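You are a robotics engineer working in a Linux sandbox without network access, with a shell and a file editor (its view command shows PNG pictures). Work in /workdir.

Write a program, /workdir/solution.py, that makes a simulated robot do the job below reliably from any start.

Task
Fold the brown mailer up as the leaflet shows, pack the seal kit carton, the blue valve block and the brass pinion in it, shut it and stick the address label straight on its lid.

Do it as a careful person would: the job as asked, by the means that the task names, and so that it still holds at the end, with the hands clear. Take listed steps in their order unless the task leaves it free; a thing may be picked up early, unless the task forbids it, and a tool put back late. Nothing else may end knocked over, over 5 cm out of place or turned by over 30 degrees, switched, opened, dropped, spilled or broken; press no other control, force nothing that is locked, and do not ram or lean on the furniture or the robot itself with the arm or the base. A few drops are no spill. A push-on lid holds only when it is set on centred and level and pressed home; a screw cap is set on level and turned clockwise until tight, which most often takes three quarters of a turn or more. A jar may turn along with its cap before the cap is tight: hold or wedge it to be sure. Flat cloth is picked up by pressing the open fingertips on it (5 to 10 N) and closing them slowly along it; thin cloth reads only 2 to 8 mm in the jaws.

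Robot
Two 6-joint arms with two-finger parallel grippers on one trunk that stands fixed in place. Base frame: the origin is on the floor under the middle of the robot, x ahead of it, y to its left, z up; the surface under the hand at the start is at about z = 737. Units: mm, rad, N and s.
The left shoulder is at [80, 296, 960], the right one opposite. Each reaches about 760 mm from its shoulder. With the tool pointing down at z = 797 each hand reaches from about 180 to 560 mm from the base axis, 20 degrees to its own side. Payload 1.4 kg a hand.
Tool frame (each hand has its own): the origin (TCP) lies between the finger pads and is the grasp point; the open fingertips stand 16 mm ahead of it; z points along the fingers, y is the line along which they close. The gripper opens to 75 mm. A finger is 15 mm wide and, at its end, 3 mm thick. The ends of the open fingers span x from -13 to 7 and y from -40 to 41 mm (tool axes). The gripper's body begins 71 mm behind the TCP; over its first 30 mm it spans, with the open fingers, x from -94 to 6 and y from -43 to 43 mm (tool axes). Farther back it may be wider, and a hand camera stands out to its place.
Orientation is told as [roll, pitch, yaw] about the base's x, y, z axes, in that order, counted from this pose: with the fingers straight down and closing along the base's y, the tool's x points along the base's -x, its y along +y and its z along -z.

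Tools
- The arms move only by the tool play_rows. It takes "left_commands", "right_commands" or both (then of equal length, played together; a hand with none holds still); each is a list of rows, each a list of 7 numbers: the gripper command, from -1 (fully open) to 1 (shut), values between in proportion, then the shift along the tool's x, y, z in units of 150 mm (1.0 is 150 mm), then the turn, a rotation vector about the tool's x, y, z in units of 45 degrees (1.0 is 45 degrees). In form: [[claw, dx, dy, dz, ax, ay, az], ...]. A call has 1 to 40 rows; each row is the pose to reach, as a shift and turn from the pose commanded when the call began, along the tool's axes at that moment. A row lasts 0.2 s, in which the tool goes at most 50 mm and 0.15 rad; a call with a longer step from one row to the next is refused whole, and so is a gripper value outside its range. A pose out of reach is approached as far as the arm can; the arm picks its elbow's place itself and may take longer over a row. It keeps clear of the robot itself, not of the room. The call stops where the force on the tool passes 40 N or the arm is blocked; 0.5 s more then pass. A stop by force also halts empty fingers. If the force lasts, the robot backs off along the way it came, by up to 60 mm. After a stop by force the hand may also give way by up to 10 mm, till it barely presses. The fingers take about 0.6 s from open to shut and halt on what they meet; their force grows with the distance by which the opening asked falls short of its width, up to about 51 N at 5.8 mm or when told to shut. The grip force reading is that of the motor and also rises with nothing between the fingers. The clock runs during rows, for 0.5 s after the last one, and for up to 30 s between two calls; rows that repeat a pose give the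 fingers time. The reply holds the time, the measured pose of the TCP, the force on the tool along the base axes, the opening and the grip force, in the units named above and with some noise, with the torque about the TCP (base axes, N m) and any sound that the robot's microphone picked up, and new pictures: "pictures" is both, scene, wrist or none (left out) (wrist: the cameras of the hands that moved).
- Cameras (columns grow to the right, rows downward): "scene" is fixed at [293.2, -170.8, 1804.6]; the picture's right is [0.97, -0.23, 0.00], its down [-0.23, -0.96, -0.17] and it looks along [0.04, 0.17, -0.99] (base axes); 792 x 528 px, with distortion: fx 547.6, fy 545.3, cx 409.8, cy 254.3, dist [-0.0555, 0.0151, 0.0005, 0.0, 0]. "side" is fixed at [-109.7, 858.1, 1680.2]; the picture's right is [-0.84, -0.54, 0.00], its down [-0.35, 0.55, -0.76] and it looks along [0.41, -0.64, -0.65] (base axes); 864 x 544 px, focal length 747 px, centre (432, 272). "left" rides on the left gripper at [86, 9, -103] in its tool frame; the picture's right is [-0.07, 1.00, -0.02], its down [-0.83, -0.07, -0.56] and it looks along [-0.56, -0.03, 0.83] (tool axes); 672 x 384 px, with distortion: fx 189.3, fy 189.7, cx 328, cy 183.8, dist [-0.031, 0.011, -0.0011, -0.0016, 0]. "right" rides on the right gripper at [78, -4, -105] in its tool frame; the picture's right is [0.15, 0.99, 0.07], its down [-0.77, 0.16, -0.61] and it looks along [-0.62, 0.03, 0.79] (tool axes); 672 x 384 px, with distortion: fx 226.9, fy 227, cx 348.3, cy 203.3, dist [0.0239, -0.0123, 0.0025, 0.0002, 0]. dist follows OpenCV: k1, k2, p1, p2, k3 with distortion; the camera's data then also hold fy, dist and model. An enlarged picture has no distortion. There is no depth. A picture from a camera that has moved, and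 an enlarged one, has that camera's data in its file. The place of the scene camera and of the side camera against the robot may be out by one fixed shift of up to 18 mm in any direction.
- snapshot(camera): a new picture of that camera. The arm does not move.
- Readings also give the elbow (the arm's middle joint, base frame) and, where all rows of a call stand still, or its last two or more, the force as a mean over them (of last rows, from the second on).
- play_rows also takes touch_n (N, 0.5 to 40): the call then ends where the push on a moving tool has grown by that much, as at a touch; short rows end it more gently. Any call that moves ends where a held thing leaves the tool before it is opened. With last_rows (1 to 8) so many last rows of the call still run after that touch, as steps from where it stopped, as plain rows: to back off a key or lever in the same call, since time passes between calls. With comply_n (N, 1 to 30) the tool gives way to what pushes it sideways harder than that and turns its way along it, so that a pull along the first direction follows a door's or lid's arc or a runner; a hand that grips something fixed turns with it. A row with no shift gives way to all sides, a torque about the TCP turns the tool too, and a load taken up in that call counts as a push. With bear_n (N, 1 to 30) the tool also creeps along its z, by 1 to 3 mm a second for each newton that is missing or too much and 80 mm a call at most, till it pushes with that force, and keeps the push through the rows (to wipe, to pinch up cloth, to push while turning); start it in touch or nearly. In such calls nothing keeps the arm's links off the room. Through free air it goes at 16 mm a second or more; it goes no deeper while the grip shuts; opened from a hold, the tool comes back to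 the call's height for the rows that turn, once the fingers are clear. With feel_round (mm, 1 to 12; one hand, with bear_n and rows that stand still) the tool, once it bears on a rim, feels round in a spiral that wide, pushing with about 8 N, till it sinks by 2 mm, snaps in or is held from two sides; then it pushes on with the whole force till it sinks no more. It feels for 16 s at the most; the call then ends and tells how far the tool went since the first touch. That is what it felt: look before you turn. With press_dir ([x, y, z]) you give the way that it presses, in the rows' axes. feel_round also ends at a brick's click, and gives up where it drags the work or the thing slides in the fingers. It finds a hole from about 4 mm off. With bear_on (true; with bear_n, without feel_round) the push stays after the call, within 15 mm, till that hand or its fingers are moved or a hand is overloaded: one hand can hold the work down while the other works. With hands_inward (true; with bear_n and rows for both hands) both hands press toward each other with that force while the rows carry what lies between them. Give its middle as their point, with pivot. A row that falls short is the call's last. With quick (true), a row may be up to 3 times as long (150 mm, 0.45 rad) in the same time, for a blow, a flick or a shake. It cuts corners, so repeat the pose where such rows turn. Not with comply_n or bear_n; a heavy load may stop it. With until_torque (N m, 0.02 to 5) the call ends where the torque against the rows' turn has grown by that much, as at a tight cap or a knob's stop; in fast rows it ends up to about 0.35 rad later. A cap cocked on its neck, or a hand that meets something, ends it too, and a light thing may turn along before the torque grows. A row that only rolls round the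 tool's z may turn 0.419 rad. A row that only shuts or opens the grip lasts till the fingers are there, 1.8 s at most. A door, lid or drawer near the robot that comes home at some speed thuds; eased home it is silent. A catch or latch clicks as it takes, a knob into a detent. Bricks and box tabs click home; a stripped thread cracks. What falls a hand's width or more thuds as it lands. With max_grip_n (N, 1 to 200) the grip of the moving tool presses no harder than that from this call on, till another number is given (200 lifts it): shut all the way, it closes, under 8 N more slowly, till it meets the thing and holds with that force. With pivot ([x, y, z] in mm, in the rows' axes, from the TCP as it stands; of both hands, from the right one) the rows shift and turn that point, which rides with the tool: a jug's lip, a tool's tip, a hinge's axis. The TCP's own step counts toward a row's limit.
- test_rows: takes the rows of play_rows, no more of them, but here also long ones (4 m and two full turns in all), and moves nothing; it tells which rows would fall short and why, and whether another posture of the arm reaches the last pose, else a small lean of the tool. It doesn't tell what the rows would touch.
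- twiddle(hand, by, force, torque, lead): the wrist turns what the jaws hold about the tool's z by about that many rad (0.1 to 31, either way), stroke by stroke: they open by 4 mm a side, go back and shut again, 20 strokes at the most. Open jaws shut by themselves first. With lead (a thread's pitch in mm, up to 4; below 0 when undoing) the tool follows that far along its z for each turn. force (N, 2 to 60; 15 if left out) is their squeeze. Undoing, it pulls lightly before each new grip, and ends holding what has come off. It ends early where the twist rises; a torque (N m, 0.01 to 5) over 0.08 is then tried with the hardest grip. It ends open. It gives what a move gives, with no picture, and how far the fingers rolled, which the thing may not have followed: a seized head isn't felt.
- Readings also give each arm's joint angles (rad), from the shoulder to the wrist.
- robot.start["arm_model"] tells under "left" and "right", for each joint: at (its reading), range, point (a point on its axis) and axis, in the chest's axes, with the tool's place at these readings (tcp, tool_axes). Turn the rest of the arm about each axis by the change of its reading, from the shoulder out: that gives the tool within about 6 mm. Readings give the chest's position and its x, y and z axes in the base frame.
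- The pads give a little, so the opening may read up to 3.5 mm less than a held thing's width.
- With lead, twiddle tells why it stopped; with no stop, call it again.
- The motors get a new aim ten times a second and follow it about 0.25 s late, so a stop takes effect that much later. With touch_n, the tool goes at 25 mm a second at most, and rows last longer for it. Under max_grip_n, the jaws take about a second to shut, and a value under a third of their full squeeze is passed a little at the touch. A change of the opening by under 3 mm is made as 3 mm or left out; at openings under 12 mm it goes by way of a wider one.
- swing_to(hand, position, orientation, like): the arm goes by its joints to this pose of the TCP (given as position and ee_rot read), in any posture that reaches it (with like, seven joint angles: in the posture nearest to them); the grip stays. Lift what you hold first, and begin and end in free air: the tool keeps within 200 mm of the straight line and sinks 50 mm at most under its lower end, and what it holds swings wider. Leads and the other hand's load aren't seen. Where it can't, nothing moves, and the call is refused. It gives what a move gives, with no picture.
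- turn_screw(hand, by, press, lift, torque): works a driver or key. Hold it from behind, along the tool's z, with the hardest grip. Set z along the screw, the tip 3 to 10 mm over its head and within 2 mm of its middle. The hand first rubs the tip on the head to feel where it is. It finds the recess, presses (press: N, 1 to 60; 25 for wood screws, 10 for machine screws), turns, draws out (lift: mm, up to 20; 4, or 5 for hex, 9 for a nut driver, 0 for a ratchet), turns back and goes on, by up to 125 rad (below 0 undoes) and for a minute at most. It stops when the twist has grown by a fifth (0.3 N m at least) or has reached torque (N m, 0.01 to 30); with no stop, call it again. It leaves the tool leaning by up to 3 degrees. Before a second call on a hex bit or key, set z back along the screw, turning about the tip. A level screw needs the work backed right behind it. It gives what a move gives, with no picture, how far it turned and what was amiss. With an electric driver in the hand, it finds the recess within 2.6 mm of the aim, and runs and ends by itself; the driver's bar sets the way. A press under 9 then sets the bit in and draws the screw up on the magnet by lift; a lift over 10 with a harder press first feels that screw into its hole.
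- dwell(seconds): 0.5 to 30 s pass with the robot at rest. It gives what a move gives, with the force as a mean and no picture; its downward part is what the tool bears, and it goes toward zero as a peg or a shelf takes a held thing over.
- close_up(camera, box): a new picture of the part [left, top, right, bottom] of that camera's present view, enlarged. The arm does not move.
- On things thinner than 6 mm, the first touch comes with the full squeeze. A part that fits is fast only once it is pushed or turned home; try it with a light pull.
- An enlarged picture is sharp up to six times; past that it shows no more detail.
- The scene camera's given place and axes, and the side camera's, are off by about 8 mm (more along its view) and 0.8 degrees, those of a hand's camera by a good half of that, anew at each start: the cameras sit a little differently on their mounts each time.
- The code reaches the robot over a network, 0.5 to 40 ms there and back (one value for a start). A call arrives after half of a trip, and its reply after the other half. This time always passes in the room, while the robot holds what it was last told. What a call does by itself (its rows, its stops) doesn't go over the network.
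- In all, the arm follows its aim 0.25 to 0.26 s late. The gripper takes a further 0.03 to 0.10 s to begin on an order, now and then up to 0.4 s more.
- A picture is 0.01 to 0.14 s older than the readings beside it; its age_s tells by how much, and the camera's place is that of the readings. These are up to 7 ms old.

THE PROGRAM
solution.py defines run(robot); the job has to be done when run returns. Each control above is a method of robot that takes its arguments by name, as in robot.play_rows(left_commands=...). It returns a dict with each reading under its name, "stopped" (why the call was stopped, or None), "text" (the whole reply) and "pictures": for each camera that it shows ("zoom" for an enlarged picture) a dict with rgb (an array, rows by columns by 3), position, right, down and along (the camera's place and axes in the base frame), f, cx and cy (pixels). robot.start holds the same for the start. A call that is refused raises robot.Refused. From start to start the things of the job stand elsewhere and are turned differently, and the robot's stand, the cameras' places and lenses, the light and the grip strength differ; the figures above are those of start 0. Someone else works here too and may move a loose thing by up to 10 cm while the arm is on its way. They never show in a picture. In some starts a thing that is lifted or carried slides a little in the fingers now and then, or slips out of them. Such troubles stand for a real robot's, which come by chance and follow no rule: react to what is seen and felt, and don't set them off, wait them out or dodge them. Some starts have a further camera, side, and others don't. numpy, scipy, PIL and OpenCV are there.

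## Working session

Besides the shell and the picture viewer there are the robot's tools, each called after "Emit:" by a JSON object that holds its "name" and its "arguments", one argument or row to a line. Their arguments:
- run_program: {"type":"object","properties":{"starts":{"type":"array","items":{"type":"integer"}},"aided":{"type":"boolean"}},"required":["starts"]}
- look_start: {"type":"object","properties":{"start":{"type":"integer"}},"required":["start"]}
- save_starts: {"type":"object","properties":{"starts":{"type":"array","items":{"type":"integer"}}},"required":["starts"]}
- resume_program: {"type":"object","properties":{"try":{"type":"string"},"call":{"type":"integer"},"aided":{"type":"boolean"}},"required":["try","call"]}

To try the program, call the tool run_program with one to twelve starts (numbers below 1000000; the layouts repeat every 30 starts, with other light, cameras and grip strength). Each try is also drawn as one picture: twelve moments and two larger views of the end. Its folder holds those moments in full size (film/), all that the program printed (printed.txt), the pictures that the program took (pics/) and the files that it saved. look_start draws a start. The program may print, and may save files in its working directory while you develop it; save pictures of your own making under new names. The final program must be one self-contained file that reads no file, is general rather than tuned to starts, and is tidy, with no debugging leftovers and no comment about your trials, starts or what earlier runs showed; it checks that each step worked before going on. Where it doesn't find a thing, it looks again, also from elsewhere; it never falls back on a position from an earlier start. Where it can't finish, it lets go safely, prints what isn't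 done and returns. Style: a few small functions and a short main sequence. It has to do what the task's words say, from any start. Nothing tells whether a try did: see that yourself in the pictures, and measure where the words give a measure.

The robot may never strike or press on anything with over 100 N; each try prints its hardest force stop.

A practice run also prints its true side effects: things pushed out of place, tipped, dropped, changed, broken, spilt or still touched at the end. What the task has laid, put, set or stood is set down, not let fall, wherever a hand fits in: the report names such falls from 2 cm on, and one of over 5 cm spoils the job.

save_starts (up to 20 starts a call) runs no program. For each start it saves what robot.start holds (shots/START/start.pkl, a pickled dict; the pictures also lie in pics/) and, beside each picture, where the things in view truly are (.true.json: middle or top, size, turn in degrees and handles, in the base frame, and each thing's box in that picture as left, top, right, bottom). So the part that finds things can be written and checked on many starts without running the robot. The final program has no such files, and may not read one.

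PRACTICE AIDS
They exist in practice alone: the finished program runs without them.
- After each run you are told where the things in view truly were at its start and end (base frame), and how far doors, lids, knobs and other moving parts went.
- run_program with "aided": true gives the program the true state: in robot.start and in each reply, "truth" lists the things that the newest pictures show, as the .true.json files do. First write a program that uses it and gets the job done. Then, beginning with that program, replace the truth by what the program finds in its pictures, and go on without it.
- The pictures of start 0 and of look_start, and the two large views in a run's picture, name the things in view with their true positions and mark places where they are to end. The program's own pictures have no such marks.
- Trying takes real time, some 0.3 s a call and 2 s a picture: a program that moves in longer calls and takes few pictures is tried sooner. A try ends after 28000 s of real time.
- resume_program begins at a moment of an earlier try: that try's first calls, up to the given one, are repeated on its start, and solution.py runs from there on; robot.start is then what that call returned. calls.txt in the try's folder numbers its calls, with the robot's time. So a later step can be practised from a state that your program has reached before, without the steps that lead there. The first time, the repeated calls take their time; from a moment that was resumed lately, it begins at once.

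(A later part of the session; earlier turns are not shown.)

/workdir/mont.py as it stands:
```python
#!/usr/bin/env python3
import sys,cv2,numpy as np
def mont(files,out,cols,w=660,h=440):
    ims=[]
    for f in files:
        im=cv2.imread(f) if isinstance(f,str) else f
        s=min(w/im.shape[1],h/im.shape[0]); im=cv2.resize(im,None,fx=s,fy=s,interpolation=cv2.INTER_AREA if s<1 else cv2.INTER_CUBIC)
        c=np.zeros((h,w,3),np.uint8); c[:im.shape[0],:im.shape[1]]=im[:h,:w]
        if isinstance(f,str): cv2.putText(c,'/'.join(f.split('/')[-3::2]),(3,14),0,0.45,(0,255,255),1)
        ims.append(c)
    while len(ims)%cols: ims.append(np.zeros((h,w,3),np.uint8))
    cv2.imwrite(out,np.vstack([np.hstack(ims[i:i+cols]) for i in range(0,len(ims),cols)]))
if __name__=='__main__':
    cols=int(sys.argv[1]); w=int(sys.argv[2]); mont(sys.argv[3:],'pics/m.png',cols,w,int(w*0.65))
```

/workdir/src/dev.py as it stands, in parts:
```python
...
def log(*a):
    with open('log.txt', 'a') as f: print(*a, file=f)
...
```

Emit:
{"name": "run_program", "arguments": {
  "starts": [0,1,18,3,24,2],
  "aided": true
}}

```text
start 0: the program ran to its end; ended at 695 s after 451 calls; force stops 0; side effects: none; picture: runs/068_start0/film.png
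truly, at the start (base frame, mm): brown mailer middle [382.0, 15.0, 739.0], turned -96.0 degrees; seal kit carton middle [328.0, 345.0, 746.0], turned 45.0 degrees; brown mailer inside top [386.0, 15.0, 740.0], turned -96.0 degrees; blue valve block middle [481.0, 296.0, 745.0], turned -13.0 degrees; brass pinion middle [250.0, 260.0, 745.0], turned 61.0 degrees; address label middle [371.0, -345.0, 812.0], turned -84.0 degrees; label feeder middle [406.0, -342.0, 775.0], turned -84.0 degrees; brown mailer left front ear middle [297.0, 161.0, 739.0], turned to -0.0 degrees (shut 90.0, open 0.0); brown mailer left inner wall middle [408.0, 238.0, 739.0], turned to 0.0 degrees (shut 90.0, open 0.0); brown mailer left wall top middle [403.0, 199.0, 739.0], turned to 0.0 degrees (shut 90.0, open 0.0); brown mailer left outer wall middle [399.0, 160.0, 739.0], turned to 0.0 degrees (shut 90.0, open 0.0); brown mailer right inner wall middle [357.0, -207.0, 739.0], turned to 0.0 degrees (shut 90.0, open 0.0); brown mailer right wall top middle [362.0, -168.0, 739.0], turned to 0.0 degrees (shut 90.0, open 0.0); brown mailer front wall middle [280.0, 27.0, 739.0], turned to 0.0 degrees (shut 90.0, open 0.0); brown mailer left back ear middle [499.0, 138.0, 739.0], turned to 0.0 degrees (shut 90.0, open 0.0); brown mailer right outer wall middle [366.0, -129.0, 739.0], turned to -0.0 degrees (shut 90.0, open 0.0)
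truly, at the end (base frame, mm): brown mailer middle [420.0, 55.0, 739.0], turned -74.0 degrees; seal kit carton middle [433.0, 16.0, 749.0], turned 19.0 degrees; brown mailer inside top [424.0, 56.0, 740.0], turned -74.0 degrees; blue valve block middle [406.0, 104.0, 748.0], turned 15.0 degrees; brass pinion middle [421.0, 57.0, 748.0], turned 50.0 degrees; address label middle [426.0, 54.0, 811.0], turned -74.0 degrees
truly, parts that move: brown mailer left front ear turns from 90 (shut) to 0 (open) degrees: -0 at the start, -31.4 to 160.8 on the way, 89.6 at the end; brown mailer left inner wall turns from 90 (shut) to 0 (open) degrees: 0 at the start, -1 to 109.9 on the way, 97.8 at the end; brown mailer left wall top turns from 90 (shut) to 0 (open) degrees: 0 at the start, -1.5 to 98.5 on the way, 81.5 at the end; brown mailer left outer wall turns from 90 (shut) to 0 (open) degrees: 0 at the start, -7 to 90.2 on the way, 89.7 at the end; brown mailer right inner wall turns from 90 (shut) to 0 (open) degrees: 0 at the start, -0.7 to 109.7 on the way, 95.6 at the end; brown mailer right wall top turns from 90 (shut) to 0 (open) degrees: 0 at the start, -1.2 to 99.4 on the way, 83.8 at the end; brown mailer front wall turns from 90 (shut) to 0 (open) degrees: 0 at the start, 0 to 148.7 on the way, 89.3 at the end; brown mailer left back ear turns from 90 (shut) to 0 (open) degrees: 0 at the start, 0 to 154.2 on the way, 89.6 at the end

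start 1: the program ran to its end; ended at 793 s after 511 calls; force stops 0; side effects: none; picture: runs/068_start1/film.png
truly, at the start (base frame, mm): brown mailer middle [401.0, -76.0, 737.0], turned -76.0 degrees; seal kit carton middle [638.0, 225.0, 744.0], turned 157.0 degrees; brown mailer inside top [405.0, -75.0, 739.0], turned -76.0 degrees; blue valve block middle [576.0, 176.0, 744.0], turned -9.0 degrees; brass pinion middle [431.0, 216.0, 744.0], turned -165.0 degrees; address label middle [404.0, -449.0, 811.0], turned -86.0 degrees; brown mailer front wall middle [302.0, -100.0, 737.0], turned to 0.0 degrees (shut 90.0, open 0.0); brown mailer right front ear middle [335.0, -231.0, 737.0], turned to -0.0 degrees (shut 90.0, open 0.0); brown mailer right outer wall middle [436.0, -217.0, 737.0], turned to -0.0 degrees (shut 90.0, open 0.0); brown mailer left front ear middle [270.0, 31.0, 737.0], turned to -0.0 degrees (shut 90.0, open 0.0); brown mailer right wall top middle [445.0, -255.0, 737.0], turned to 0.0 degrees (shut 90.0, open 0.0); brown mailer left outer wall middle [367.0, 65.0, 737.0], turned to 0.0 degrees (shut 90.0, open 0.0); brown mailer back wall middle [502.0, -51.0, 737.0], turned to -0.0 degrees (shut 90.0, open 0.0); brown mailer right inner wall middle [455.0, -294.0, 737.0], turned to 0.0 degrees (shut 90.0, open 0.0); brown mailer right back ear middle [532.0, -183.0, 737.0], turned to 0.0 degrees (shut 90.0, open 0.0); brown mailer left wall top middle [357.0, 104.0, 737.0], turned to 0.0 degrees (shut 90.0, open 0.0)
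truly, at the end (base frame, mm): brown mailer middle [433.0, 57.0, 737.0], turned -74.0 degrees; seal kit carton middle [447.0, 19.0, 747.0], turned -164.0 degrees; brown mailer inside top [437.0, 58.0, 739.0], turned -74.0 degrees; blue valve block middle [418.0, 106.0, 747.0], turned 15.0 degrees; brass pinion middle [429.0, 61.0, 747.0], turned 92.0 degrees; address label middle [440.0, 56.0, 810.0], turned -73.0 degrees
truly, parts that move: brown mailer front wall turns from 90 (shut) to 0 (open) degrees: 0 at the start, 0 to 147.8 on the way, 89.4 at the end; brown mailer right front ear turns from 90 (shut) to 0 (open) degrees: -0 at the start, -28.3 to 157.6 on the way, 89.6 at the end; brown mailer right outer wall turns from 90 (shut) to 0 (open) degrees: -0 at the start, -6.1 to 89.9 on the way, 89.7 at the end; brown mailer left front ear turns from 90 (shut) to 0 (open) degrees: -0 at the start, -28.5 to 154.9 on the way, 89.6 at the end; brown mailer right wall top turns from 90 (shut) to 0 (open) degrees: 0 at the start, -1.4 to 98.2 on the way, 81 at the end; brown mailer left outer wall turns from 90 (shut) to 0 (open) degrees: 0 at the start, -7.1 to 90.3 on the way, 89.7 at the end; brown mailer back wall turns from 90 (shut) to 0 (open) degrees: -0 at the start, -0 to 91.1 on the way, 91 at the end; brown mailer right inner wall turns from 90 (shut) to 0 (open) degrees: 0 at the start, -0.9 to 107.6 on the way, 98.3 at the end

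start 18: the program ran to its end; ended at 266 s after 181 calls; force stops 0; side effects: sp box is still touched; picture: runs/068_start18/film.png
truly, at the start (base frame, mm): brown mailer middle [471.0, -160.0, 739.0], turned -14.0 degrees; seal kit carton middle [484.0, 259.0, 746.0], turned 49.0 degrees; brown mailer inside top [472.0, -156.0, 741.0], turned -14.0 degrees; blue valve block middle [345.0, 196.0, 746.0], turned -17.0 degrees; brass pinion middle [588.0, 262.0, 746.0], turned -21.0 degrees; address label middle [443.0, -501.0, 813.0], turned -132.0 degrees; brown mailer left front ear middle [316.0, -226.0, 739.0], turned to -0.0 degrees (shut 90.0, open 0.0); brown mailer left lid wing middle [399.0, 69.0, 739.0], turned to 0.0 degrees (shut 90.0, open 0.0); brown mailer front wall middle [447.0, -259.0, 739.0], turned to 0.0 degrees (shut 90.0, open 0.0); brown mailer left back ear middle [364.0, -29.0, 739.0], turned to 0.0 degrees (shut 90.0, open 0.0); brown mailer left outer wall middle [331.0, -125.0, 739.0], turned to -0.0 degrees (shut 90.0, open 0.0); brown mailer left wall top middle [292.0, -116.0, 739.0], turned to 0.0 degrees (shut 90.0, open 0.0); brown mailer left inner wall middle [254.0, -106.0, 739.0], turned to 0.0 degrees (shut 90.0, open 0.0); brown mailer lid middle [520.0, 39.0, 739.0], turned to 0.0 degrees (shut 90.0, open 0.0); brown mailer right front ear middle [579.0, -290.0, 739.0], turned to -0.0 degrees (shut 90.0, open 0.0); brown mailer back wall middle [496.0, -59.0, 739.0], turned to -0.0 degrees (shut 90.0, open 0.0)
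truly, at the end (base frame, mm): brown mailer middle [382.0, -24.0, 739.0], turned -91.0 degrees; seal kit carton middle [513.0, 400.0, 746.0], turned 12.0 degrees; brown mailer inside top [386.0, -24.0, 741.0], turned -91.0 degrees; blue valve block middle [421.0, 399.0, 746.0], turned 15.0 degrees; brass pinion middle [588.0, 262.0, 746.0], turned -21.0 degrees; address label middle [443.0, -501.0, 813.0], turned -132.0 degrees; brown mailer left front ear middle [283.0, 112.0, 746.0], turned to 13.1 degrees (shut 90.0, open 0.0); brown mailer right outer wall middle [380.0, -169.0, 739.0], turned to 0.0 degrees (shut 90.0, open 0.0); brown mailer right front ear middle [278.0, -157.0, 739.0], turned to 0.0 degrees (shut 90.0, open 0.0); brown mailer front wall middle [280.0, -22.0, 739.0], turned to 0.0 degrees (shut 90.0, open 0.0); brown mailer right wall top middle [379.0, -209.0, 739.0], turned to 0.3 degrees (shut 90.0, open 0.0); brown mailer left wall top middle [385.0, 161.0, 739.0], turned to 0.2 degrees (shut 90.0, open 0.0); brown mailer left inner wall middle [386.0, 200.0, 740.0], turned to 0.0 degrees (shut 90.0, open 0.0); brown mailer left outer wall middle [385.0, 121.0, 739.0], turned to 0.0 degrees (shut 90.0, open 0.0); brown mailer right back ear middle [482.0, -161.0, 739.0], turned to 0.0 degrees (shut 90.0, open 0.0); brown mailer back wall middle [486.0, -26.0, 739.0], turned to -0.0 degrees (shut 90.0, open 0.0)
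truly, parts that move: brown mailer left front ear turns from 90 (shut) to 0 (open) degrees: -0 at the start, -0 to 36.8 on the way, 13.1 at the end; brown mailer left lid wing turns from 90 (shut) to 0 (open) degrees: 0 at the start, 0 to 0.1 on the way, 0.1 at the end; brown mailer front wall turns from 90 (shut) to 0 (open) degrees: 0 at the start, 0 to 0 on the way, 0 at the end; brown mailer left back ear turns from 90 (shut) to 0 (open) degrees: 0 at the start, 0 to 0.1 on the way, 0.1 at the end; brown mailer left outer wall turns from 90 (shut) to 0 (open) degrees: -0 at the start, -0 to -0 on the way, 0 at the end; brown mailer left wall top turns from 90 (shut) to 0 (open) degrees: 0 at the start, 0 to 0.2 on the way, 0.2 at the end; brown mailer left inner wall turns from 90 (shut) to 0 (open) degrees: 0 at the start, 0 to 0 on the way, 0 at the end; brown mailer lid turns from 90 (shut) to 0 (open) degrees: 0 at the start, 0 to 0 on the way, 0 at the end

start 3: the program ran to its end; ended at 643 s after 411 calls; force stops 0; side effects: none; picture: runs/068_start3/film.png
truly, at the start (base frame, mm): brown mailer middle [394.0, -4.0, 733.0], turned -103.0 degrees; seal kit carton middle [384.0, 300.0, 739.0], turned 130.0 degrees; brown mailer inside top [398.0, -4.0, 734.0], turned -103.0 degrees; blue valve block middle [489.0, 300.0, 739.0], turned -113.0 degrees; brass pinion middle [561.0, 246.0, 740.0], turned -145.0 degrees; address label middle [455.0, -440.0, 806.0], turned -91.0 degrees; brown mailer right front ear middle [265.0, -112.0, 733.0], turned to -0.0 degrees (shut 90.0, open 0.0); brown mailer front wall middle [294.0, 19.0, 733.0], turned to 0.0 degrees (shut 90.0, open 0.0); brown mailer right outer wall middle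 [362.0, -145.0, 733.0], turned to -0.0 degrees (shut 90.0, open 0.0); brown mailer right wall top middle [353.0, -184.0, 733.0], turned to 0.0 degrees (shut 90.0, open 0.0); brown mailer right inner wall middle [344.0, -222.0, 733.0], turned to 0.0 degrees (shut 90.0, open 0.0); brown mailer right back ear middle [463.0, -158.0, 733.0], turned to 0.0 degrees (shut 90.0, open 0.0); brown mailer left front ear middle [325.0, 151.0, 733.0], turned to -0.0 degrees (shut 90.0, open 0.0); brown mailer back wall middle [495.0, -27.0, 733.0], turned to -0.0 degrees (shut 90.0, open 0.0); brown mailer left outer wall middle [427.0, 138.0, 733.0], turned to 0.0 degrees (shut 90.0, open 0.0); brown mailer left wall top middle [436.0, 177.0, 733.0], turned to 0.0 degrees (shut 90.0, open 0.0)
truly, at the end (base frame, mm): brown mailer middle [416.0, -2.0, 733.0], turned -89.0 degrees; seal kit carton middle [420.0, -42.0, 742.0], turned -178.0 degrees; brown mailer inside top [420.0, -2.0, 734.0], turned -89.0 degrees; blue valve block middle [414.0, 52.0, 742.0], turned -179.0 degrees; brass pinion middle [413.0, 9.0, 743.0], turned -151.0 degrees; address label middle [455.0, -440.0, 806.0], turned -91.0 degrees
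truly, parts that move: brown mailer right front ear turns from 90 (shut) to 0 (open) degrees: -0 at the start, -29.2 to 156.6 on the way, 89.6 at the end; brown mailer front wall turns from 90 (shut) to 0 (open) degrees: 0 at the start, 0 to 148 on the way, 89.5 at the end; brown mailer right outer wall turns from 90 (shut) to 0 (open) degrees: -0 at the start, -6.6 to 89.8 on the way, 89.7 at the end; brown mailer right wall top turns from 90 (shut) to 0 (open) degrees: 0 at the start, -1.5 to 98.3 on the way, 80.9 at the end; brown mailer right inner wall turns from 90 (shut) to 0 (open) degrees: 0 at the start, -1 to 105.2 on the way, 98.4 at the end; brown mailer right back ear turns from 90 (shut) to 0 (open) degrees: 0 at the start, 0 to 153.6 on the way, 89.6 at the end; brown mailer left front ear turns from 90 (shut) to 0 (open) degrees: -0 at the start, -29.5 to 156.3 on the way, 89.6 at the end; brown mailer back wall turns from 90 (shut) to 0 (open) degrees: -0 at the start, -0.1 to 91.1 on the way, 91 at the end

start 24: the program ran to its end; ended at 94 s after 66 calls; force stops 0; side effects: sp box back is still touched; picture: runs/068_start24/film.png
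truly, at the start (base frame, mm): brown mailer middle [428.0, 63.0, 742.0], turned -15.0 degrees; seal kit carton middle [248.0, 508.0, 749.0], turned 9.0 degrees; brown mailer inside top [429.0, 66.0, 743.0], turned -15.0 degrees; blue valve block middle [430.0, 522.0, 748.0], turned 170.0 degrees; brass pinion middle [283.0, 397.0, 748.0], turned 88.0 degrees; address label middle [339.0, -269.0, 815.0], turned -96.0 degrees; label feeder middle [374.0, -272.0, 778.0], turned -96.0 degrees; brown mailer left lid wing middle [362.0, 293.0, 742.0], turned to 0.0 degrees (shut 90.0, open 0.0); brown mailer tuck flap middle [508.0, 354.0, 742.0], turned to -0.0 degrees (shut 90.0, open 0.0); brown mailer left back ear middle [325.0, 196.0, 742.0], turned to 0.0 degrees (shut 90.0, open 0.0); brown mailer lid middle [482.0, 260.0, 742.0], turned to 0.0 degrees (shut 90.0, open 0.0); brown mailer back wall middle [455.0, 162.0, 742.0], turned to -0.0 degrees (shut 90.0, open 0.0); brown mailer front wall middle [401.0, -37.0, 742.0], turned to 0.0 degrees (shut 90.0, open 0.0); brown mailer left inner wall middle [212.0, 122.0, 742.0], turned to 0.0 degrees (shut 90.0, open 0.0); brown mailer left wall top middle [250.0, 111.0, 742.0], turned to 0.0 degrees (shut 90.0, open 0.0); brown mailer left outer wall middle [288.0, 101.0, 742.0], turned to 0.0 degrees (shut 90.0, open 0.0)
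truly, at the end (base frame, mm): brown mailer middle [417.0, 59.0, 742.0], turned -41.0 degrees; seal kit carton middle [248.0, 508.0, 749.0], turned 9.0 degrees; brown mailer inside top [420.0, 62.0, 744.0], turned -41.0 degrees; blue valve block middle [430.0, 522.0, 748.0], turned 170.0 degrees; brass pinion middle [440.0, 430.0, 748.0], turned 18.0 degrees; address label middle [339.0, -269.0, 815.0], turned -96.0 degrees; brown mailer left back ear middle [382.0, 225.0, 742.0], turned to 0.0 degrees (shut 90.0, open 0.0); brown mailer front wall middle [349.0, -18.0, 742.0], turned to -0.1 degrees (shut 90.0, open 0.0); brown mailer left lid wing middle [458.0, 295.0, 742.0], turned to 0.1 degrees (shut 90.0, open 0.0); brown mailer back wall middle [485.0, 137.0, 742.0], turned to 0.0 degrees (shut 90.0, open 0.0); brown mailer right front ear middle [452.0, -106.0, 742.0], turned to 0.1 degrees (shut 90.0, open 0.0); brown mailer left outer wall middle [308.0, 155.0, 742.0], turned to 0.0 degrees (shut 90.0, open 0.0); brown mailer lid middle [552.0, 213.0, 742.0], turned to 0.0 degrees (shut 90.0, open 0.0); brown mailer left wall top middle [278.0, 181.0, 742.0], turned to 0.0 degrees (shut 90.0, open 0.0); brown mailer left inner wall middle [248.0, 207.0, 742.0], turned to 0.0 degrees (shut 90.0, open 0.0); brown mailer left front ear middle [248.0, 71.0, 742.0], turned to 0.0 degrees (shut 90.0, open 0.0)
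truly, parts that move: brown mailer left lid wing turns from 90 (shut) to 0 (open) degrees: 0 at the start, 0 to 0.1 on the way, 0.1 at the end; brown mailer tuck flap turns from 90 (shut) to 0 (open) degrees: -0 at the start, -0 to -0 on the way, -0 at the end; brown mailer left back ear turns from 90 (shut) to 0 (open) degrees: 0 at the start, 0 to 0.1 on the way, 0 at the end; brown mailer lid turns from 90 (shut) to 0 (open) degrees: 0 at the start, 0 to 0 on the way, 0 at the end; brown mailer back wall turns from 90 (shut) to 0 (open) degrees: -0 at the start, -0 to -0 on the way, 0 at the end; brown mailer front wall turns from 90 (shut) to 0 (open) degrees: 0 at the start, -0.1 to 0 on the way, -0.1 at the end; brown mailer left inner wall turns from 90 (shut) to 0 (open) degrees: 0 at the start, 0 to 0 on the way, 0 at the end; brown mailer left wall top turns from 90 (shut) to 0 (open) degrees: 0 at the start, 0 to 0 on the way, 0 at the end

start 2: the program ran to its end; ended at 53 s after 43 calls; force stops 0; side effects: none; picture: runs/068_start2/film.png
truly, at the start (base frame, mm): brown mailer middle [339.0, 9.0, 745.0], turned -102.0 degrees; seal kit carton middle [327.0, 343.0, 751.0], turned 134.0 degrees; brown mailer inside top [343.0, 8.0, 746.0], turned -102.0 degrees; blue valve block middle [507.0, 269.0, 752.0], turned -164.0 degrees; brass pinion middle [207.0, 251.0, 752.0], turned 103.0 degrees; address label middle [367.0, -453.0, 818.0], turned -61.0 degrees; brown mailer right outer wall middle [310.0, -133.0, 745.0], turned to -0.0 degrees (shut 90.0, open 0.0); brown mailer right wall top middle [302.0, -172.0, 745.0], turned to 0.0 degrees (shut 90.0, open 0.0); brown mailer right front ear middle [212.0, -103.0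, 745.0], turned to -0.0 degrees (shut 90.0, open 0.0); brown mailer right back ear middle [411.0, -144.0, 745.0], turned to 0.0 degrees (shut 90.0, open 0.0); brown mailer front wall middle [238.0, 30.0, 745.0], turned to 0.0 degrees (shut 90.0, open 0.0); brown mailer right inner wall middle [294.0, -210.0, 745.0], turned to 0.0 degrees (shut 90.0, open 0.0); brown mailer back wall middle [440.0, -12.0, 745.0], turned to -0.0 degrees (shut 90.0, open 0.0); brown mailer right lid wing middle [515.0, -154.0, 745.0], turned to 0.0 degrees (shut 90.0, open 0.0); brown mailer lid middle [539.0, -32.0, 745.0], turned to -0.0 degrees (shut 90.0, open 0.0); brown mailer left outer wall middle [368.0, 151.0, 745.0], turned to 0.0 degrees (shut 90.0, open 0.0)
truly, at the end (base frame, mm): brown mailer middle [339.0, 9.0, 745.0], turned -102.0 degrees; seal kit carton middle [327.0, 343.0, 751.0], turned 134.0 degrees; brown mailer inside top [343.0, 8.0, 746.0], turned -102.0 degrees; blue valve block middle [507.0, 269.0, 752.0], turned -164.0 degrees; brass pinion middle [265.0, 264.0, 752.0], turned 102.0 degrees; address label middle [367.0, -453.0, 818.0], turned -61.0 degrees; brown mailer left front ear middle [266.0, 162.0, 745.0], turned to -0.0 degrees (shut 90.0, open 0.0); brown mailer left inner wall middle [384.0, 229.0, 745.0], turned to 0.0 degrees (shut 90.0, open 0.0); brown mailer left wall top middle [376.0, 190.0, 745.0], turned to 0.0 degrees (shut 90.0, open 0.0); brown mailer left outer wall middle [368.0, 151.0, 745.0], turned to 0.0 degrees (shut 90.0, open 0.0); brown mailer front wall middle [238.0, 30.0, 745.0], turned to 0.0 degrees (shut 90.0, open 0.0); brown mailer left back ear middle [465.0, 121.0, 745.0], turned to 0.0 degrees (shut 90.0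, open 0.0); brown mailer back wall middle [440.0, -12.0, 745.0], turned to -0.0 degrees (shut 90.0, open 0.0); brown mailer right front ear middle [212.0, -103.0, 745.0], turned to -0.0 degrees (shut 90.0, open 0.0); brown mailer left lid wing middle [565.0, 90.0, 745.0], turned to 0.0 degrees (shut 90.0, open 0.0); brown mailer right outer wall middle [310.0, -133.0, 745.0], turned to -0.0 degrees (shut 90.0, open 0.0)
truly, parts that move: brown mailer right outer wall turns from 90 (shut) to 0 (open) degrees: -0 at the start, -0 to -0 on the way, -0 at the end; brown mailer right wall top turns from 90 (shut) to 0 (open) degrees: 0 at the start, 0 to 0 on the way, 0 at the end; brown mailer right front ear turns from 90 (shut) to 0 (open) degrees: -0 at the start, -0 to -0 on the way, -0 at the end; brown mailer right back ear turns from 90 (shut) to 0 (open) degrees: 0 at the start, 0 to 0 on the way, 0 at the end; brown mailer front wall turns from 90 (shut) to 0 (open) degrees: 0 at the start, 0 to 0 on the way, 0 at the end; brown mailer right inner wall turns from 90 (shut) to 0 (open) degrees: 0 at the start, 0 to 0 on the way, 0 at the end; brown mailer back wall turns from 90 (shut) to 0 (open) degrees: -0 at the start, -0 to -0 on the way, -0 at the end; brown mailer right lid wing turns from 90 (shut) to 0 (open) degrees: 0 at the start, 0 to 0 on the way, 0 at the end
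```

```bash
cd /workdir && cat > lg <<'E'
#!/bin/bash
# lg RUN_startN FROM TO [width]
echo "#### $1"; sed -n "/^== $2 /,/^== $3 /p" /workdir/runs/$1/log.txt | grep -v ' done\]' | sed 's/  */ /g; s/-0\.0/0/g; s/\[ /[/g' | cut -c1-${4:-170}
E
chmod +x lg; ./lg 068_start1 rollL carton | grep -E 'level|\[in|sq|\[2|\[3|loc|stray|\[91'; ./lg 068_start1 shut zz; for s in 18 3 24 2; do echo "## $s"; tail -7 runs/068_start$s/log.txt | cut -c1-260; done
```

```text
 loc k24 0.96 [390. -27. -3.] err [0.4 0.6 0.1] F=81 LFE=85 LBE=80 RFE=85 RBE=83
 loc k25 0.96 [389. -26. -3.] err [0.4 0.5 -0.1] F=81 LFE=85 LBE=80 RFE=85 RBE=83
 loc k26 0.94 [389. -26. -3.] err [1. 0.8 -0.2] F=81 LFE=85 LBE=80 RFE=85 RBE=83
 loc k27 1.00 [387. -25. -3.] err [0.8 0.4 -0.3] F=81 LFE=85 LBE=80 RFE=85 RBE=83
 loc k28 0.92 [388. -25. -3.] err [1. 0.4 -0.3] F=80 LFE=85 LBE=80 RFE=85 RBE=83
[36] 492 l=(73,105,54 e 2,1,1 w2 F0.8,0.1,-6.4 N8) BW=35
[91] 504 l=(-37,228,172 e -3,2,-2 w30 F-0.3,-0.3,0.1 N3) r=(24,-104,37 e 4,-2,2 w2 F1.9,-0.4,-6.1 N7) box=390,-22,739,-4,1 BW=89
[level] 517 l=(8,49,80 e 2,9,-2 w0 F-0.3,1.0,-1.5 N6) box=390,-27,737,-3,0 LBE=90 LFE=90 LIW=24 LOW=90 LWT=67
[in] 522 l=(26,90,26 e -1,7,-4 w28 F0.5,0.6,-3.8 N3) LIW=77 LWT=83
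[sq] 523 l=(24,100,27 e 4,5,5 w8 F-0.6,1.0,2.7 N5) LIW=109 LWT=71
[22] 526 l=(23,104,13 e 5,1,7 w9 F2.7,0.6,-17.9 N18) LIW=99 LWT=81 heard: click, click
 loc k29 0.92 [390. -26. -4.] err [1.6 -0.3 -0.3] F=88 B=89 L=-0 RFE=85 RBE=84
 stray 0
 loc k30 0.92 [419. 1. -1.] err [1. 0.1 -0.6] F=88 B=89 L=-0 RFE=85 RBE=84
[level] 564 r=(9,-58,75 e 1,-0,3 w0 F-1.0,-0.7,-0.4 N3) box=420,6,737,-1,0 RBE=89 RFE=89 ROW=85 RWT=90
[in] 570 r=(27,-91,27 e -2,-6,-5 w28 F2.2,-0.1,-5.1 N2) RIW=61 ROW=89 RWT=98
[sq] 571 r=(28,-100,31 e 0,-5,1 w9 F0.2,-0.7,1.1 N5) RIW=108 RWT=72
[22] 574 r=(24,-99,23 e 4,-6,-3 w9 F9.7,0.5,-24.1 N23) RIW=99 RWT=81 heard: click, click
 loc k31 0.95 [420. 4. -0.] err [1.2 -0.3 -0.5] F=87 B=89 L=-0
 stray 0
#### 068_start1
== shut call 400
[hold] 656 l=(47,70,209 e -4,-5,3 w2 F-0.3,-1.5,-9.5 N11) box=422,4,737,0,0 L=7 TF=3
[20] 660 r=(52,-143,162 e 0,0,-1 w27 F-2.4,0.7,-0.5 N7) RLW=23
[50] 661 l=(44,68,209 e -1,-3,3 w2 F1.3,-2.7,-9.5 N10) r=(38,-129,159 e 3,-1,1 w48 F-0.1,2.5,-0.5 N5) RLW=54
[75] 662 r=(34,-109,160 e 2,-3,-1 w60 F-0.3,1.6,-0.2 N3) RLW=78 TF=1
[95] 663 l=(43,68,209 e 0,-3,4 w2 F-0.3,-3.0,-9.4 N10) r=(35,-93,160 e 1,-3,-1 w60 F0.6,1.9,-0.1 N5) RLW=97
[120] 664 r=(39,-78,158 e -2,1,0 w50 F0.9,1.9,-0.1 N5) RLW=119
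[145] 665 r=(41,-69,158 e 0,5,1 w31 F1.2,2.9,-0.6 N3) carton=4,-40,12,181,0 block=0,51,12,1,0 pinion=-0,5,12,77,0 RLW=139
[165] 667 r=(45,-67,159 e 2,6,1 w15 F0.8,3.1,-0.6 N4) L=9 RLW=159
[pinch] 668 r=(48,-67,155 e 2,6,5 w6 F2.3,3.9,-9.9 N12) BW=91 RLW=172
[left] 672 l=(29,229,200 e 1,1,-0 w18 F-0.5,0.2,0.6 N0)
[20] 677 l=(53,143,162 e -1,0,-1 w27 F-1.2,-1.4,-0.6 N10) LLW=20
[50] 678 l=(38,128,159 e 4,2,0 w48 F-0.1,-2.4,-0.5 N5) LLW=53
[75] 678 l=(34,108,160 e 3,4,-1 w59 F-0.4,-1.4,-0.3 N9) LLW=78
[95] 679 l=(35,93,159 e 1,3,-0 w59 F-0.5,-1.0,0.1 N3) LLW=97
[120] 680 l=(38,78,158 e -1,-0,1 w49 F1.0,-1.7,-0.1 N3) LLW=118
[145] 682 l=(40,69,158 e 2,-5,2 w30 F1.6,-2.8,-0.6 N5) LLW=137
[165] 683 l=(47,67,159 e -0,-6,1 w15 F0.3,-2.7,-0.4 N3) box=422,6,737,-1,0 LLW=160
[pinch] 684 l=(50,68,157 e 1,-7,4 w6 F0.5,-3.1,-9.7 N12) LLW=172
[left] 689 l=(49,64,156 e 1,-3,5 w6 F0.1,-1.1,-8.9 N10) r=(31,-230,198 e -1,0,2 w18 F0.1,-0.3,0.5 N6) box=424,0,737,1,0 carton=5,-45,12,-178,0 block=-1,46,12,1,0 pinion=-
[(32, 0)] 696 l=(24,63,148 e 0,-2,4 w6 F1.6,-0.4,-5.5 N5) r=(-19,22,230 e -7,2,-0 w0 F-2.6,-0.2,-0.9 N7) L=27 TF=7
[(32, 12)] 696 l=(24,64,146 e 1,-3,5 w6 F3.7,-0.7,-5.3 N8) r=(-32,22,222 e -3,2,1 w0 F-3.4,0.3,-3.1 N5) L=29 TF=15
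[(32, 25)] 697 l=(22,64,145 e 2,-3,6 w6 F3.3,-0.7,-5.3 N6) r=(-40,22,214 e -3,2,1 w0 F-3.3,0.2,-4.7 N9) L=31 TF=24
[(32, 40)] 698 r=(-47,21,201 e -2,3,2 w0 F-1.9,0.4,-5.1 N8) TF=39
[(32, 55)] 698 l=(20,63,144 e 5,-2,7 w6 F0.9,-0.6,-4.8 N1) r=(-50,21,187 e -3,3,2 w0 F-0.6,0.5,-5.2 N4) TF=55
[(32, 70)] 699 r=(-48,20,173 e -4,4,3 w0 F0.6,0.3,-4.8 N6) TF=72
[(32, 85)] 700 l=(18,62,144 e 7,-1,8 w6 F-2.1,0.0,-4.8 N7) r=(-43,19,161 e -6,5,2 w0 F1.7,0.3,-4.1 N6) TF=88
[(32, 100)] 701 r=(-34,18,151 e -7,6,0 w0 F3.3,0.8,-4.0 N5) box=426,-2,737,1,0 TF=104
[(32, 112)] 702 r=(-27,17,146 e -7,7,-3 w0 F4.4,1.4,-4.2 N5) block=1,45,12,1,0 TF=114
[(44, 112)] 703 l=(6,61,136 e 3,-0,5 w6 F-3.7,-0.4,-2.3 N7) r=(-36,17,130 e -10,7,-9 w0 F5.5,2.9,-5.1 N6) box=428,-1,737,3,0 carton=9,-45,12,-177,0 block=1,46,12,3,0 pini
[(54, 112)] 704 l=(-4,62,125 e 2,-1,5 w6 F-4.5,-0.5,-0.6 N5) r=(-44,20,107 e -8,4,-6 w0 F5.3,1.8,-2.7 N4) carton=11,-44,12,-176,0 L=50
[(60, 112)] 704 l=(-9,62,117 e 2,-1,5 w6 F-4.8,-0.2,-0.7 N6) r=(-46,20,95 e -8,4,-7 w0 F6.0,2.5,-3.1 N5) L=56
[(66, 112)] 705 l=(-13,62,109 e 2,-1,5 w6 F-4.9,-0.2,-0.9 N6) r=(-47,20,82 e -8,4,-6 w0 F5.4,2.1,-2.2 N6) box=430,1,737,4,0 pinion=5,1,12,80,0 L=62
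[(66, 85)] 706 l=(-10,63,109 e -1,-2,5 w6 F-0.7,-0.1,-1.3 N3) r=(-75,24,82 e -3,-0,1 w0 F-1.6,-0.8,1.8 N2) box=432,2,737,4,0 carton=15,-43,12,-175,0 block=4,48,12,4,0 pin
[top] 709 r=(-22,7,124 e -12,-7,-10 w0 F-0.7,0.5,-6.3 N5)
[(-6, 61, 14)] 711 l=(-14,62,103 e -1,-1,2 w13 F-0.6,-0.2,-0.1 N2) r=(-26,3,119 e -8,-3,-5 w0 F-0.7,0.4,-5.4 N5) block=2,48,12,4,0 pinion=5,2,12,81,0 LLW=168 L=66
[(-8, 80, 20)] 712 l=(-20,78,98 e 4,2,5 w20 F-0.2,1.7,1.1 N4) r=(-28,2,116 e -6,-2,-3 w0 F-0.8,0.1,-4.8 N4) box=429,3,737,5,0 carton=12,-42,12,-174,0 block=0,49,12,5,0 pi
[(-10, 100, 24)] 714 l=(-19,99,99 e 2,1,3 w23 F-1.0,1.2,0.1 N2) LLW=103
[(-10, 140, 26)] 715 l=(-18,138,98 e 1,2,3 w26 F-1.7,2.5,0.9 N2)
[(70, 3)] 718 l=(27,228,201 e 3,2,-1 w26 F-0.2,0.8,0.0 N5) r=(-30,1,113 e -4,-1,0 w0 F-1.0,-0.4,-1.8 N4) L=70 TF=103
[(78, 4)] 719 r=(-36,-1,96 e -2,1,2 w0 F-0.5,-0.2,-2.6 N2) L=79 TF=99
[(86, 5)] 720 r=(-44,-8,77 e 4,8,7 w0 F0,0.3,-3.2 N3) L=89 TF=91
[(90, 8)] 720 r=(-48,-10,71 e 7,10,6 w0 F1.3,1.5,-8.2 N8) L=91 TF=89
[(90, 15)] 721 r=(-49,-11,69 e 9,11,8 w0 F1.4,1.5,-14.7 N14)
[(90, 22)] 722 r=(-52,-12,67 e 11,12,10 w0 F1.4,1.3,-21.1 N19)
 loc k41 0.93 [426. 1. 5.] err [0.2 -0. -0.4]
 stray 0
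== label call 463
[drag] 734 l=(-11,143,71 e -6,0,-0 w0 F-1.8,2.2,-6.9 N10) r=(27,-32,71 e 3,5,0 w0 F2.1,3.2,-8.9 N10) box=434,57,737,17,0 carton=20,15,12,-169,0 block=-2,104,12,11,0 pinio
 loc k42 0.97 [432. 55. 16.] err [0.4 -1.1 -0.5]
 label 0.55 n1 [401. -447.] 4 err [-0.5 2.9] -0
 label 1.00 n0 [401. -447.] 3 err [-1.1 2.5] -1
45.00000000000001 [-0.1 1. 0. ]
[start] 746 l=(-276,589,219 e -1,-2,1 w0 F-0.1,-0.1,0.8 N2) r=(-213,-464,75 e 1,-2,-0 w28 F1.3,-0.2,-1.1 N5)
[(0, 32, np.float64(28.284271247461902))] 748 r=(-198,-469,74 e 2,-1,0 w28 F1.9,-0.4,-1.0 N5)
[(18, 31, np.float64(28.284271247461902))] 749 r=(-196,-468,81 e 3,-2,4 w28 F-0.1,0.1,0.4 N4) label=-171,-476,78,-102,0
[(36, 31, np.float64(28.284271247461902))] 751 r=(-193,-469,89 e 4,-2,4 w28 F0.8,-0.3,-0.3 N2) label=-170,-476,84,-102,0
[(40, 34, 0)] 752 r=(-198,-470,88 e -3,1,-1 w0 F-1.9,0.4,1.2 N4) label=-166,-477,88,-102,1
[0.3] 755 r=(-192,-469,102 e -1,-1,1 w0 F-2.2,0.4,1.5 N2) label=-165,-478,94,-102,27
[0.6] 756 r=(-186,-471,118 e -0,-0,2 w0 F-1.8,0.3,1.4 N2) label=-162,-479,102,-102,34
[1] 758 r=(-177,-473,140 e 0,-1,4 w0 F-2.4,0.5,2.0 N2) label=-161,-479,114,-103,51
[1.4] 759 r=(-170,-474,161 e 2,-2,4 w0 F-1.6,0.4,1.1 N1) label=-154,-480,136,-103,51
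[over] 763 r=(-5,0,142 e 1,-0,-1 w0 F2.6,1.1,-1.0 N2) label=18,-1,122,-89,39
[47] 764 r=(-4,-0,136 e 0,0,-3 w0 F3.2,1.3,-1.4 N1) label=19,-0,118,-89,38
[30] 765 r=(-17,-1,118 e -1,1,-3 w0 F1.2,0.4,-0.4 N5) label=10,-3,102,-89,33
[15] 766 r=(-24,1,97 e -1,-1,-2 w0 F-0.3,0.0,0.4 N3) label=7,-2,90,-89,17
[4] 767 r=(-24,-0,81 e -3,0,-2 w0 F-2.1,-0.7,1.2 N5) label=7,-2,82,-89,3
[press] 771 l=(21,8,75 e 4,-8,-0 w0 F0.4,-2.6,-8.0 N9) label=7,-2,82,-89,1
[open] 773 r=(-23,-1,83 e -0,1,4 w16 F-2.6,-0.6,0.6 N2) label=6,-2,80,-89,2
[out] 774 r=(-37,-1,83 e -1,1,3 w16 F-3.4,-1.1,1.8 N2) label=5,-2,74,-89,2
[out] 775 r=(-53,-0,83 e -0,0,3 w16 F-2.5,-0.7,1.5 N2)
[out] 777 r=(-68,-1,82 e -1,1,4 w16 F-3.3,-0.9,2.0 N3)
[40] 782 l=(36,6,75 e 7,-6,-1 w0 F0.6,-2.1,-8.1 N11) r=(-583,-448,219 e 0,0,1 w16 F0.2,0.0,0.8 N2)
[24] 783 l=(31,6,75 e -4,-6,-1 w0 F-0.4,-1.4,-7.3 N9)
[8] 785 l=(11,6,74 e -0,-6,-0 w0 F0.2,-1.9,-7.7 N10)
[-8] 786 l=(-4,6,74 e -1,-6,0 w0 F0,-2.1,-7.5 N10)
[-24] 788 l=(-22,5,73 e 1,-5,1 w0 F0.1,-1.6,-7.2 N9)
[-40] 790 l=(-39,6,72 e 2,-6,2 w0 F0.1,-1.7,-7.1 N9)
 loc k43 0.76 [432. 55. 16.] err [1.3 -1. 0. ]
 stray 0
== end call 508
## 18
[hold] 256 l=(-392,559,221 e -0,-3,1 w0 F-0.2,-0.2,0.2 N2) r=(-26,-59,2 e 1,4,1 w59 F-0.4,0.9,-18.9 N18) box=382,-24,739,-1,0
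[edge] 261 l=(-92,128,3 e -3,4,-2 w70 F0.1,-6.6,-3.7 N5) r=(-26,-57,3 e 1,2,0 w59 F-0.3,5.0,-18.8 N17)
[lift] 262 l=(-93,115,39 e -2,-3,3 w70 F-0.4,-6.6,-0.7 N7) LFE=37
[rel] 264 l=(-100,163,49 e 0,2,1 w70 F0.1,0.2,1.4 N6) r=(-26,-60,2 e 1,5,1 w59 F-0.4,0.7,-18.7 N20) LFE=13
EXC Failed('a pose was out of reach') ['carry_out:1376', 'raise_front:864', 'work:604', 'play:228', 'note:207']
[exc] 266 l=(-108,183,40 e 0,0,0 w24 F0.0,0.0,0.0 N4) r=(-26,-60,2 e 0,0,0 w59 F0.0,0.0,0.0 N19)
left hand out of reach, approached as far as the arm can: row 7 (row 7: the arm would meet the robot's body; short by 5.0 mm and 0.07 rad)
## 3
[(90, 22)] 634 r=(-46,-11,73 e 6,11,3 w0 F0.3,0.7,-23.5 N22)
  loc k34 0.46 [414.   0.   1.] err [-1.1  0.6  0.1]
  loc k35 0.60 [414.  -1.   1.] err [-1.  -0.3  0.2]
  stray 3100
EXC Failed('a flap has not stayed folded') ['carry_out:1377', 'check_folds:588', 'expect:630']
[exc] 643 l=(-402,551,226 e -1,-2,1 w26 F-0.3,-0.0,0.9 N1) r=(-425,-530,224 e -1,0,3 w0 F0.1,-0.2,2.3 N5) L=54

## 24
  loc k4 0.80 [428.  68.  75.] err [0.2 0.2 0. ]
[drag] 77 l=(132,28,-4 e 1,-20,-0 w0 F-1.2,-3.9,-8.6 N10) r=(-148,41,-3 e 3,24,0 w0 F0.8,5.7,-5.5 N9) box=432,57,742,60,0
  loc k5 0.07 [360.  88.  29.] err [-71.6  26.1 -31.2]
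  loc k6 0.76 [431.  63.  60.] err [-0.1  1.1  0. ]
EXC Failed('a pose was out of reach') ['lay_out:1367', 'make_room:783', 'drag:802', 'move:218', 'play:228', 'note:207']
[exc] 94 l=(120,75,-4 e 0,0,0 w0 F0.0,0.0,0.0 N14) r=(-153,6,-3 e 0,0,0 w0 F0.0,0.0,0.0 N9) box=417,59,742,49,0
right hand out of reach, approached as far as the arm can: row 19 (row 19: the arm would meet the robot's body; short by 10.0 mm and 0.0 rad)
## 2
plan 1 [360.  -20.  746.5 -10. ] [0.7]
plan 5 [400.    0.  746.5   0. ] [11.4 34.3 37.2 34.7 12. ]
plan 1 [420.   60.  746.5  20. ] [7.2]
  pinion 0.59 n-1 [226. 248.] 30 err [2.1 2.6] 17
EXC Failed('a pose was out of reach') ['set_up:1362', 'clear_parts:1143', 'set_aside:1122', 'pick:1066', 'go:238', 'move:218', 'play:228', 'note:207']
[exc] 53 l=(-176,212,49 e 0,0,0 w59 F0.0,0.0,0.0 N2) r=(-239,-606,213 e 0,0,0 w75 F0.0,0.0,0.0 N2) pinion=-126,234,8,114,0
left hand out of reach, approached as far as the arm can: row 2 (row 2: the arm would meet the robot's body; short by 21.0 mm and 0.017 rad)
```

```bash
cd /workdir && ./lg 068_start3 shut zz | sed -n '/32, 112/,/90, 8/p' | sed 's/ \(carton\|block\|pinion\)=[^ ]*//g'; ./lg 068_start1 rollL rollR | grep drag; ./mont.py 3 560 $(ls runs/068_start24/s*.jpg | sed -n '1p;$p') $(ls runs/068_start3/s*.jpg | tail -8 | head -5) $(ls runs/068_start0/s*.jpg | tail -2)
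```

```text
[(32, 112)] 613 r=(-2,26,174 e -32,-2,-31 w0 F3.1,1.5,-6.8 N6) box=427,4,733,0,0 L=36 TF=16
[(44, 112)] 614 l=(7,65,128 e 2,-4,13 w7 F-4.3,-0.6,-0.6 N5) r=(-14,28,160 e -32,-4,-39 w0 F4.8,3.2,-8.8 N10) box=429,6,733,2,0
[(54, 112)] 615 l=(1,67,119 e -2,-6,11 w6 F-5.3,-1.3,0.0 N6) r=(-21,29,145 e -32,-5,-44 w0 F7.2,4.7,-10.5 N13) box=432,8,733,3,0
[(60, 112)] 616 l=(-9,65,113 e 2,-4,9 w6 F-4.8,-1.3,-0.3 N3) r=(-19,33,130 e -35,-9,-42 w0 F2.8,1.6,-6.0 N5) box=426,6,733,3,0
[(66, 112)] 617 l=(-17,62,107 e 6,-1,7 w6 F-3.2,-1.6,-0.9 N4) r=(-18,35,117 e -38,-11,-42 w0 F1.9,1.3,-4.6 N4) box=420,3,733,2,0
[(66, 85)] 618 r=(-36,38,123 e -42,-14,-40 w0 F-5.7,-0.1,-2.9 N5) box=417,1,733,1,0
[top] 621 r=(-30,-2,120 e -4,2,-7 w0 F0.7,1.4,-7.9 N8)
[(-6, 61, 14)] 623 l=(-17,61,102 e 2,0,3 w13 F0,0.2,0.2 N3) r=(-33,-2,116 e -1,2,-3 w0 F0.4,0.8,-6.6 N5) box=417,-1,733,1,0 
[(-8, 80, 20)] 624 l=(-19,78,98 e 3,2,4 w20 F-1.0,2.5,1.0 N4) LLW=144
[(-10, 100, 24)] 625 l=(-18,99,100 e 1,1,1 w23 F-0.5,1.3,0.6 N4) r=(-34,-2,114 e -0,2,-1 w0 F0.2,0.5,-5.7 N5) LLW=103
[(-10, 140, 26)] 627 l=(-18,139,99 e 1,1,2 w26 F-0.9,1.5,0.5 N3) L=68
[(70, 3)] 630 l=(29,228,203 e 1,2,-3 w26 F-0.4,0.6,-0.1 N2) r=(-36,-3,107 e 2,3,6 w0 F-0.5,-0.4,-1.0 N2) L=72
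[(78, 4)] 630 r=(-39,-4,96 e 1,4,3 w0 F-0.3,-0.1,-3.3 N3) L=78
[(86, 5)] 631 r=(-43,-5,78 e 3,5,6 w0 F-0.1,0.0,-3.6 N5) L=88
[(90, 8)] 632 r=(-43,-6,77 e 3,6,-1 w0 F0.9,1.4,-10.2 N11) TF=6
[drag] 424 l=(8,147,-1 e -5,3,-0 w0 F-2.1,1.7,-7.6 N11) r=(6,-140,-1 e -13,4,-0 w0 F-2.6,1.9,-8.5 N11)
[drag] 438 l=(9,146,-1 e -4,2,-0 w0 F-2.0,1.6,-7.6 N11) r=(5,-139,-0 e -11,4,-0 w0 F-2.4,1.8,-8.6 N10)
[drag] 451 l=(10,146,-1 e -3,3,0 w0 F-2.2,1.5,-7.3 N8) r=(8,-140,-1 e -11,3,-0 w0 F-2.3,1.6,-8.6 N10)
[drag] 464 l=(9,146,-1 e -4,2,-0 w0 F-2.2,1.4,-7.5 N10) r=(8,-140,-1 e -10,3,-0 w0 F-2.2,1.6,-8.5 N10)
[drag] 478 l=(9,146,-1 e -3,2,-0 w0 F-2.0,1.4,-7.6 N9) r=(8,-142,-0 e -9,2,-0 w0 F-2.2,1.6,-8.5 N10) box=389,-25,737,-3,0
```

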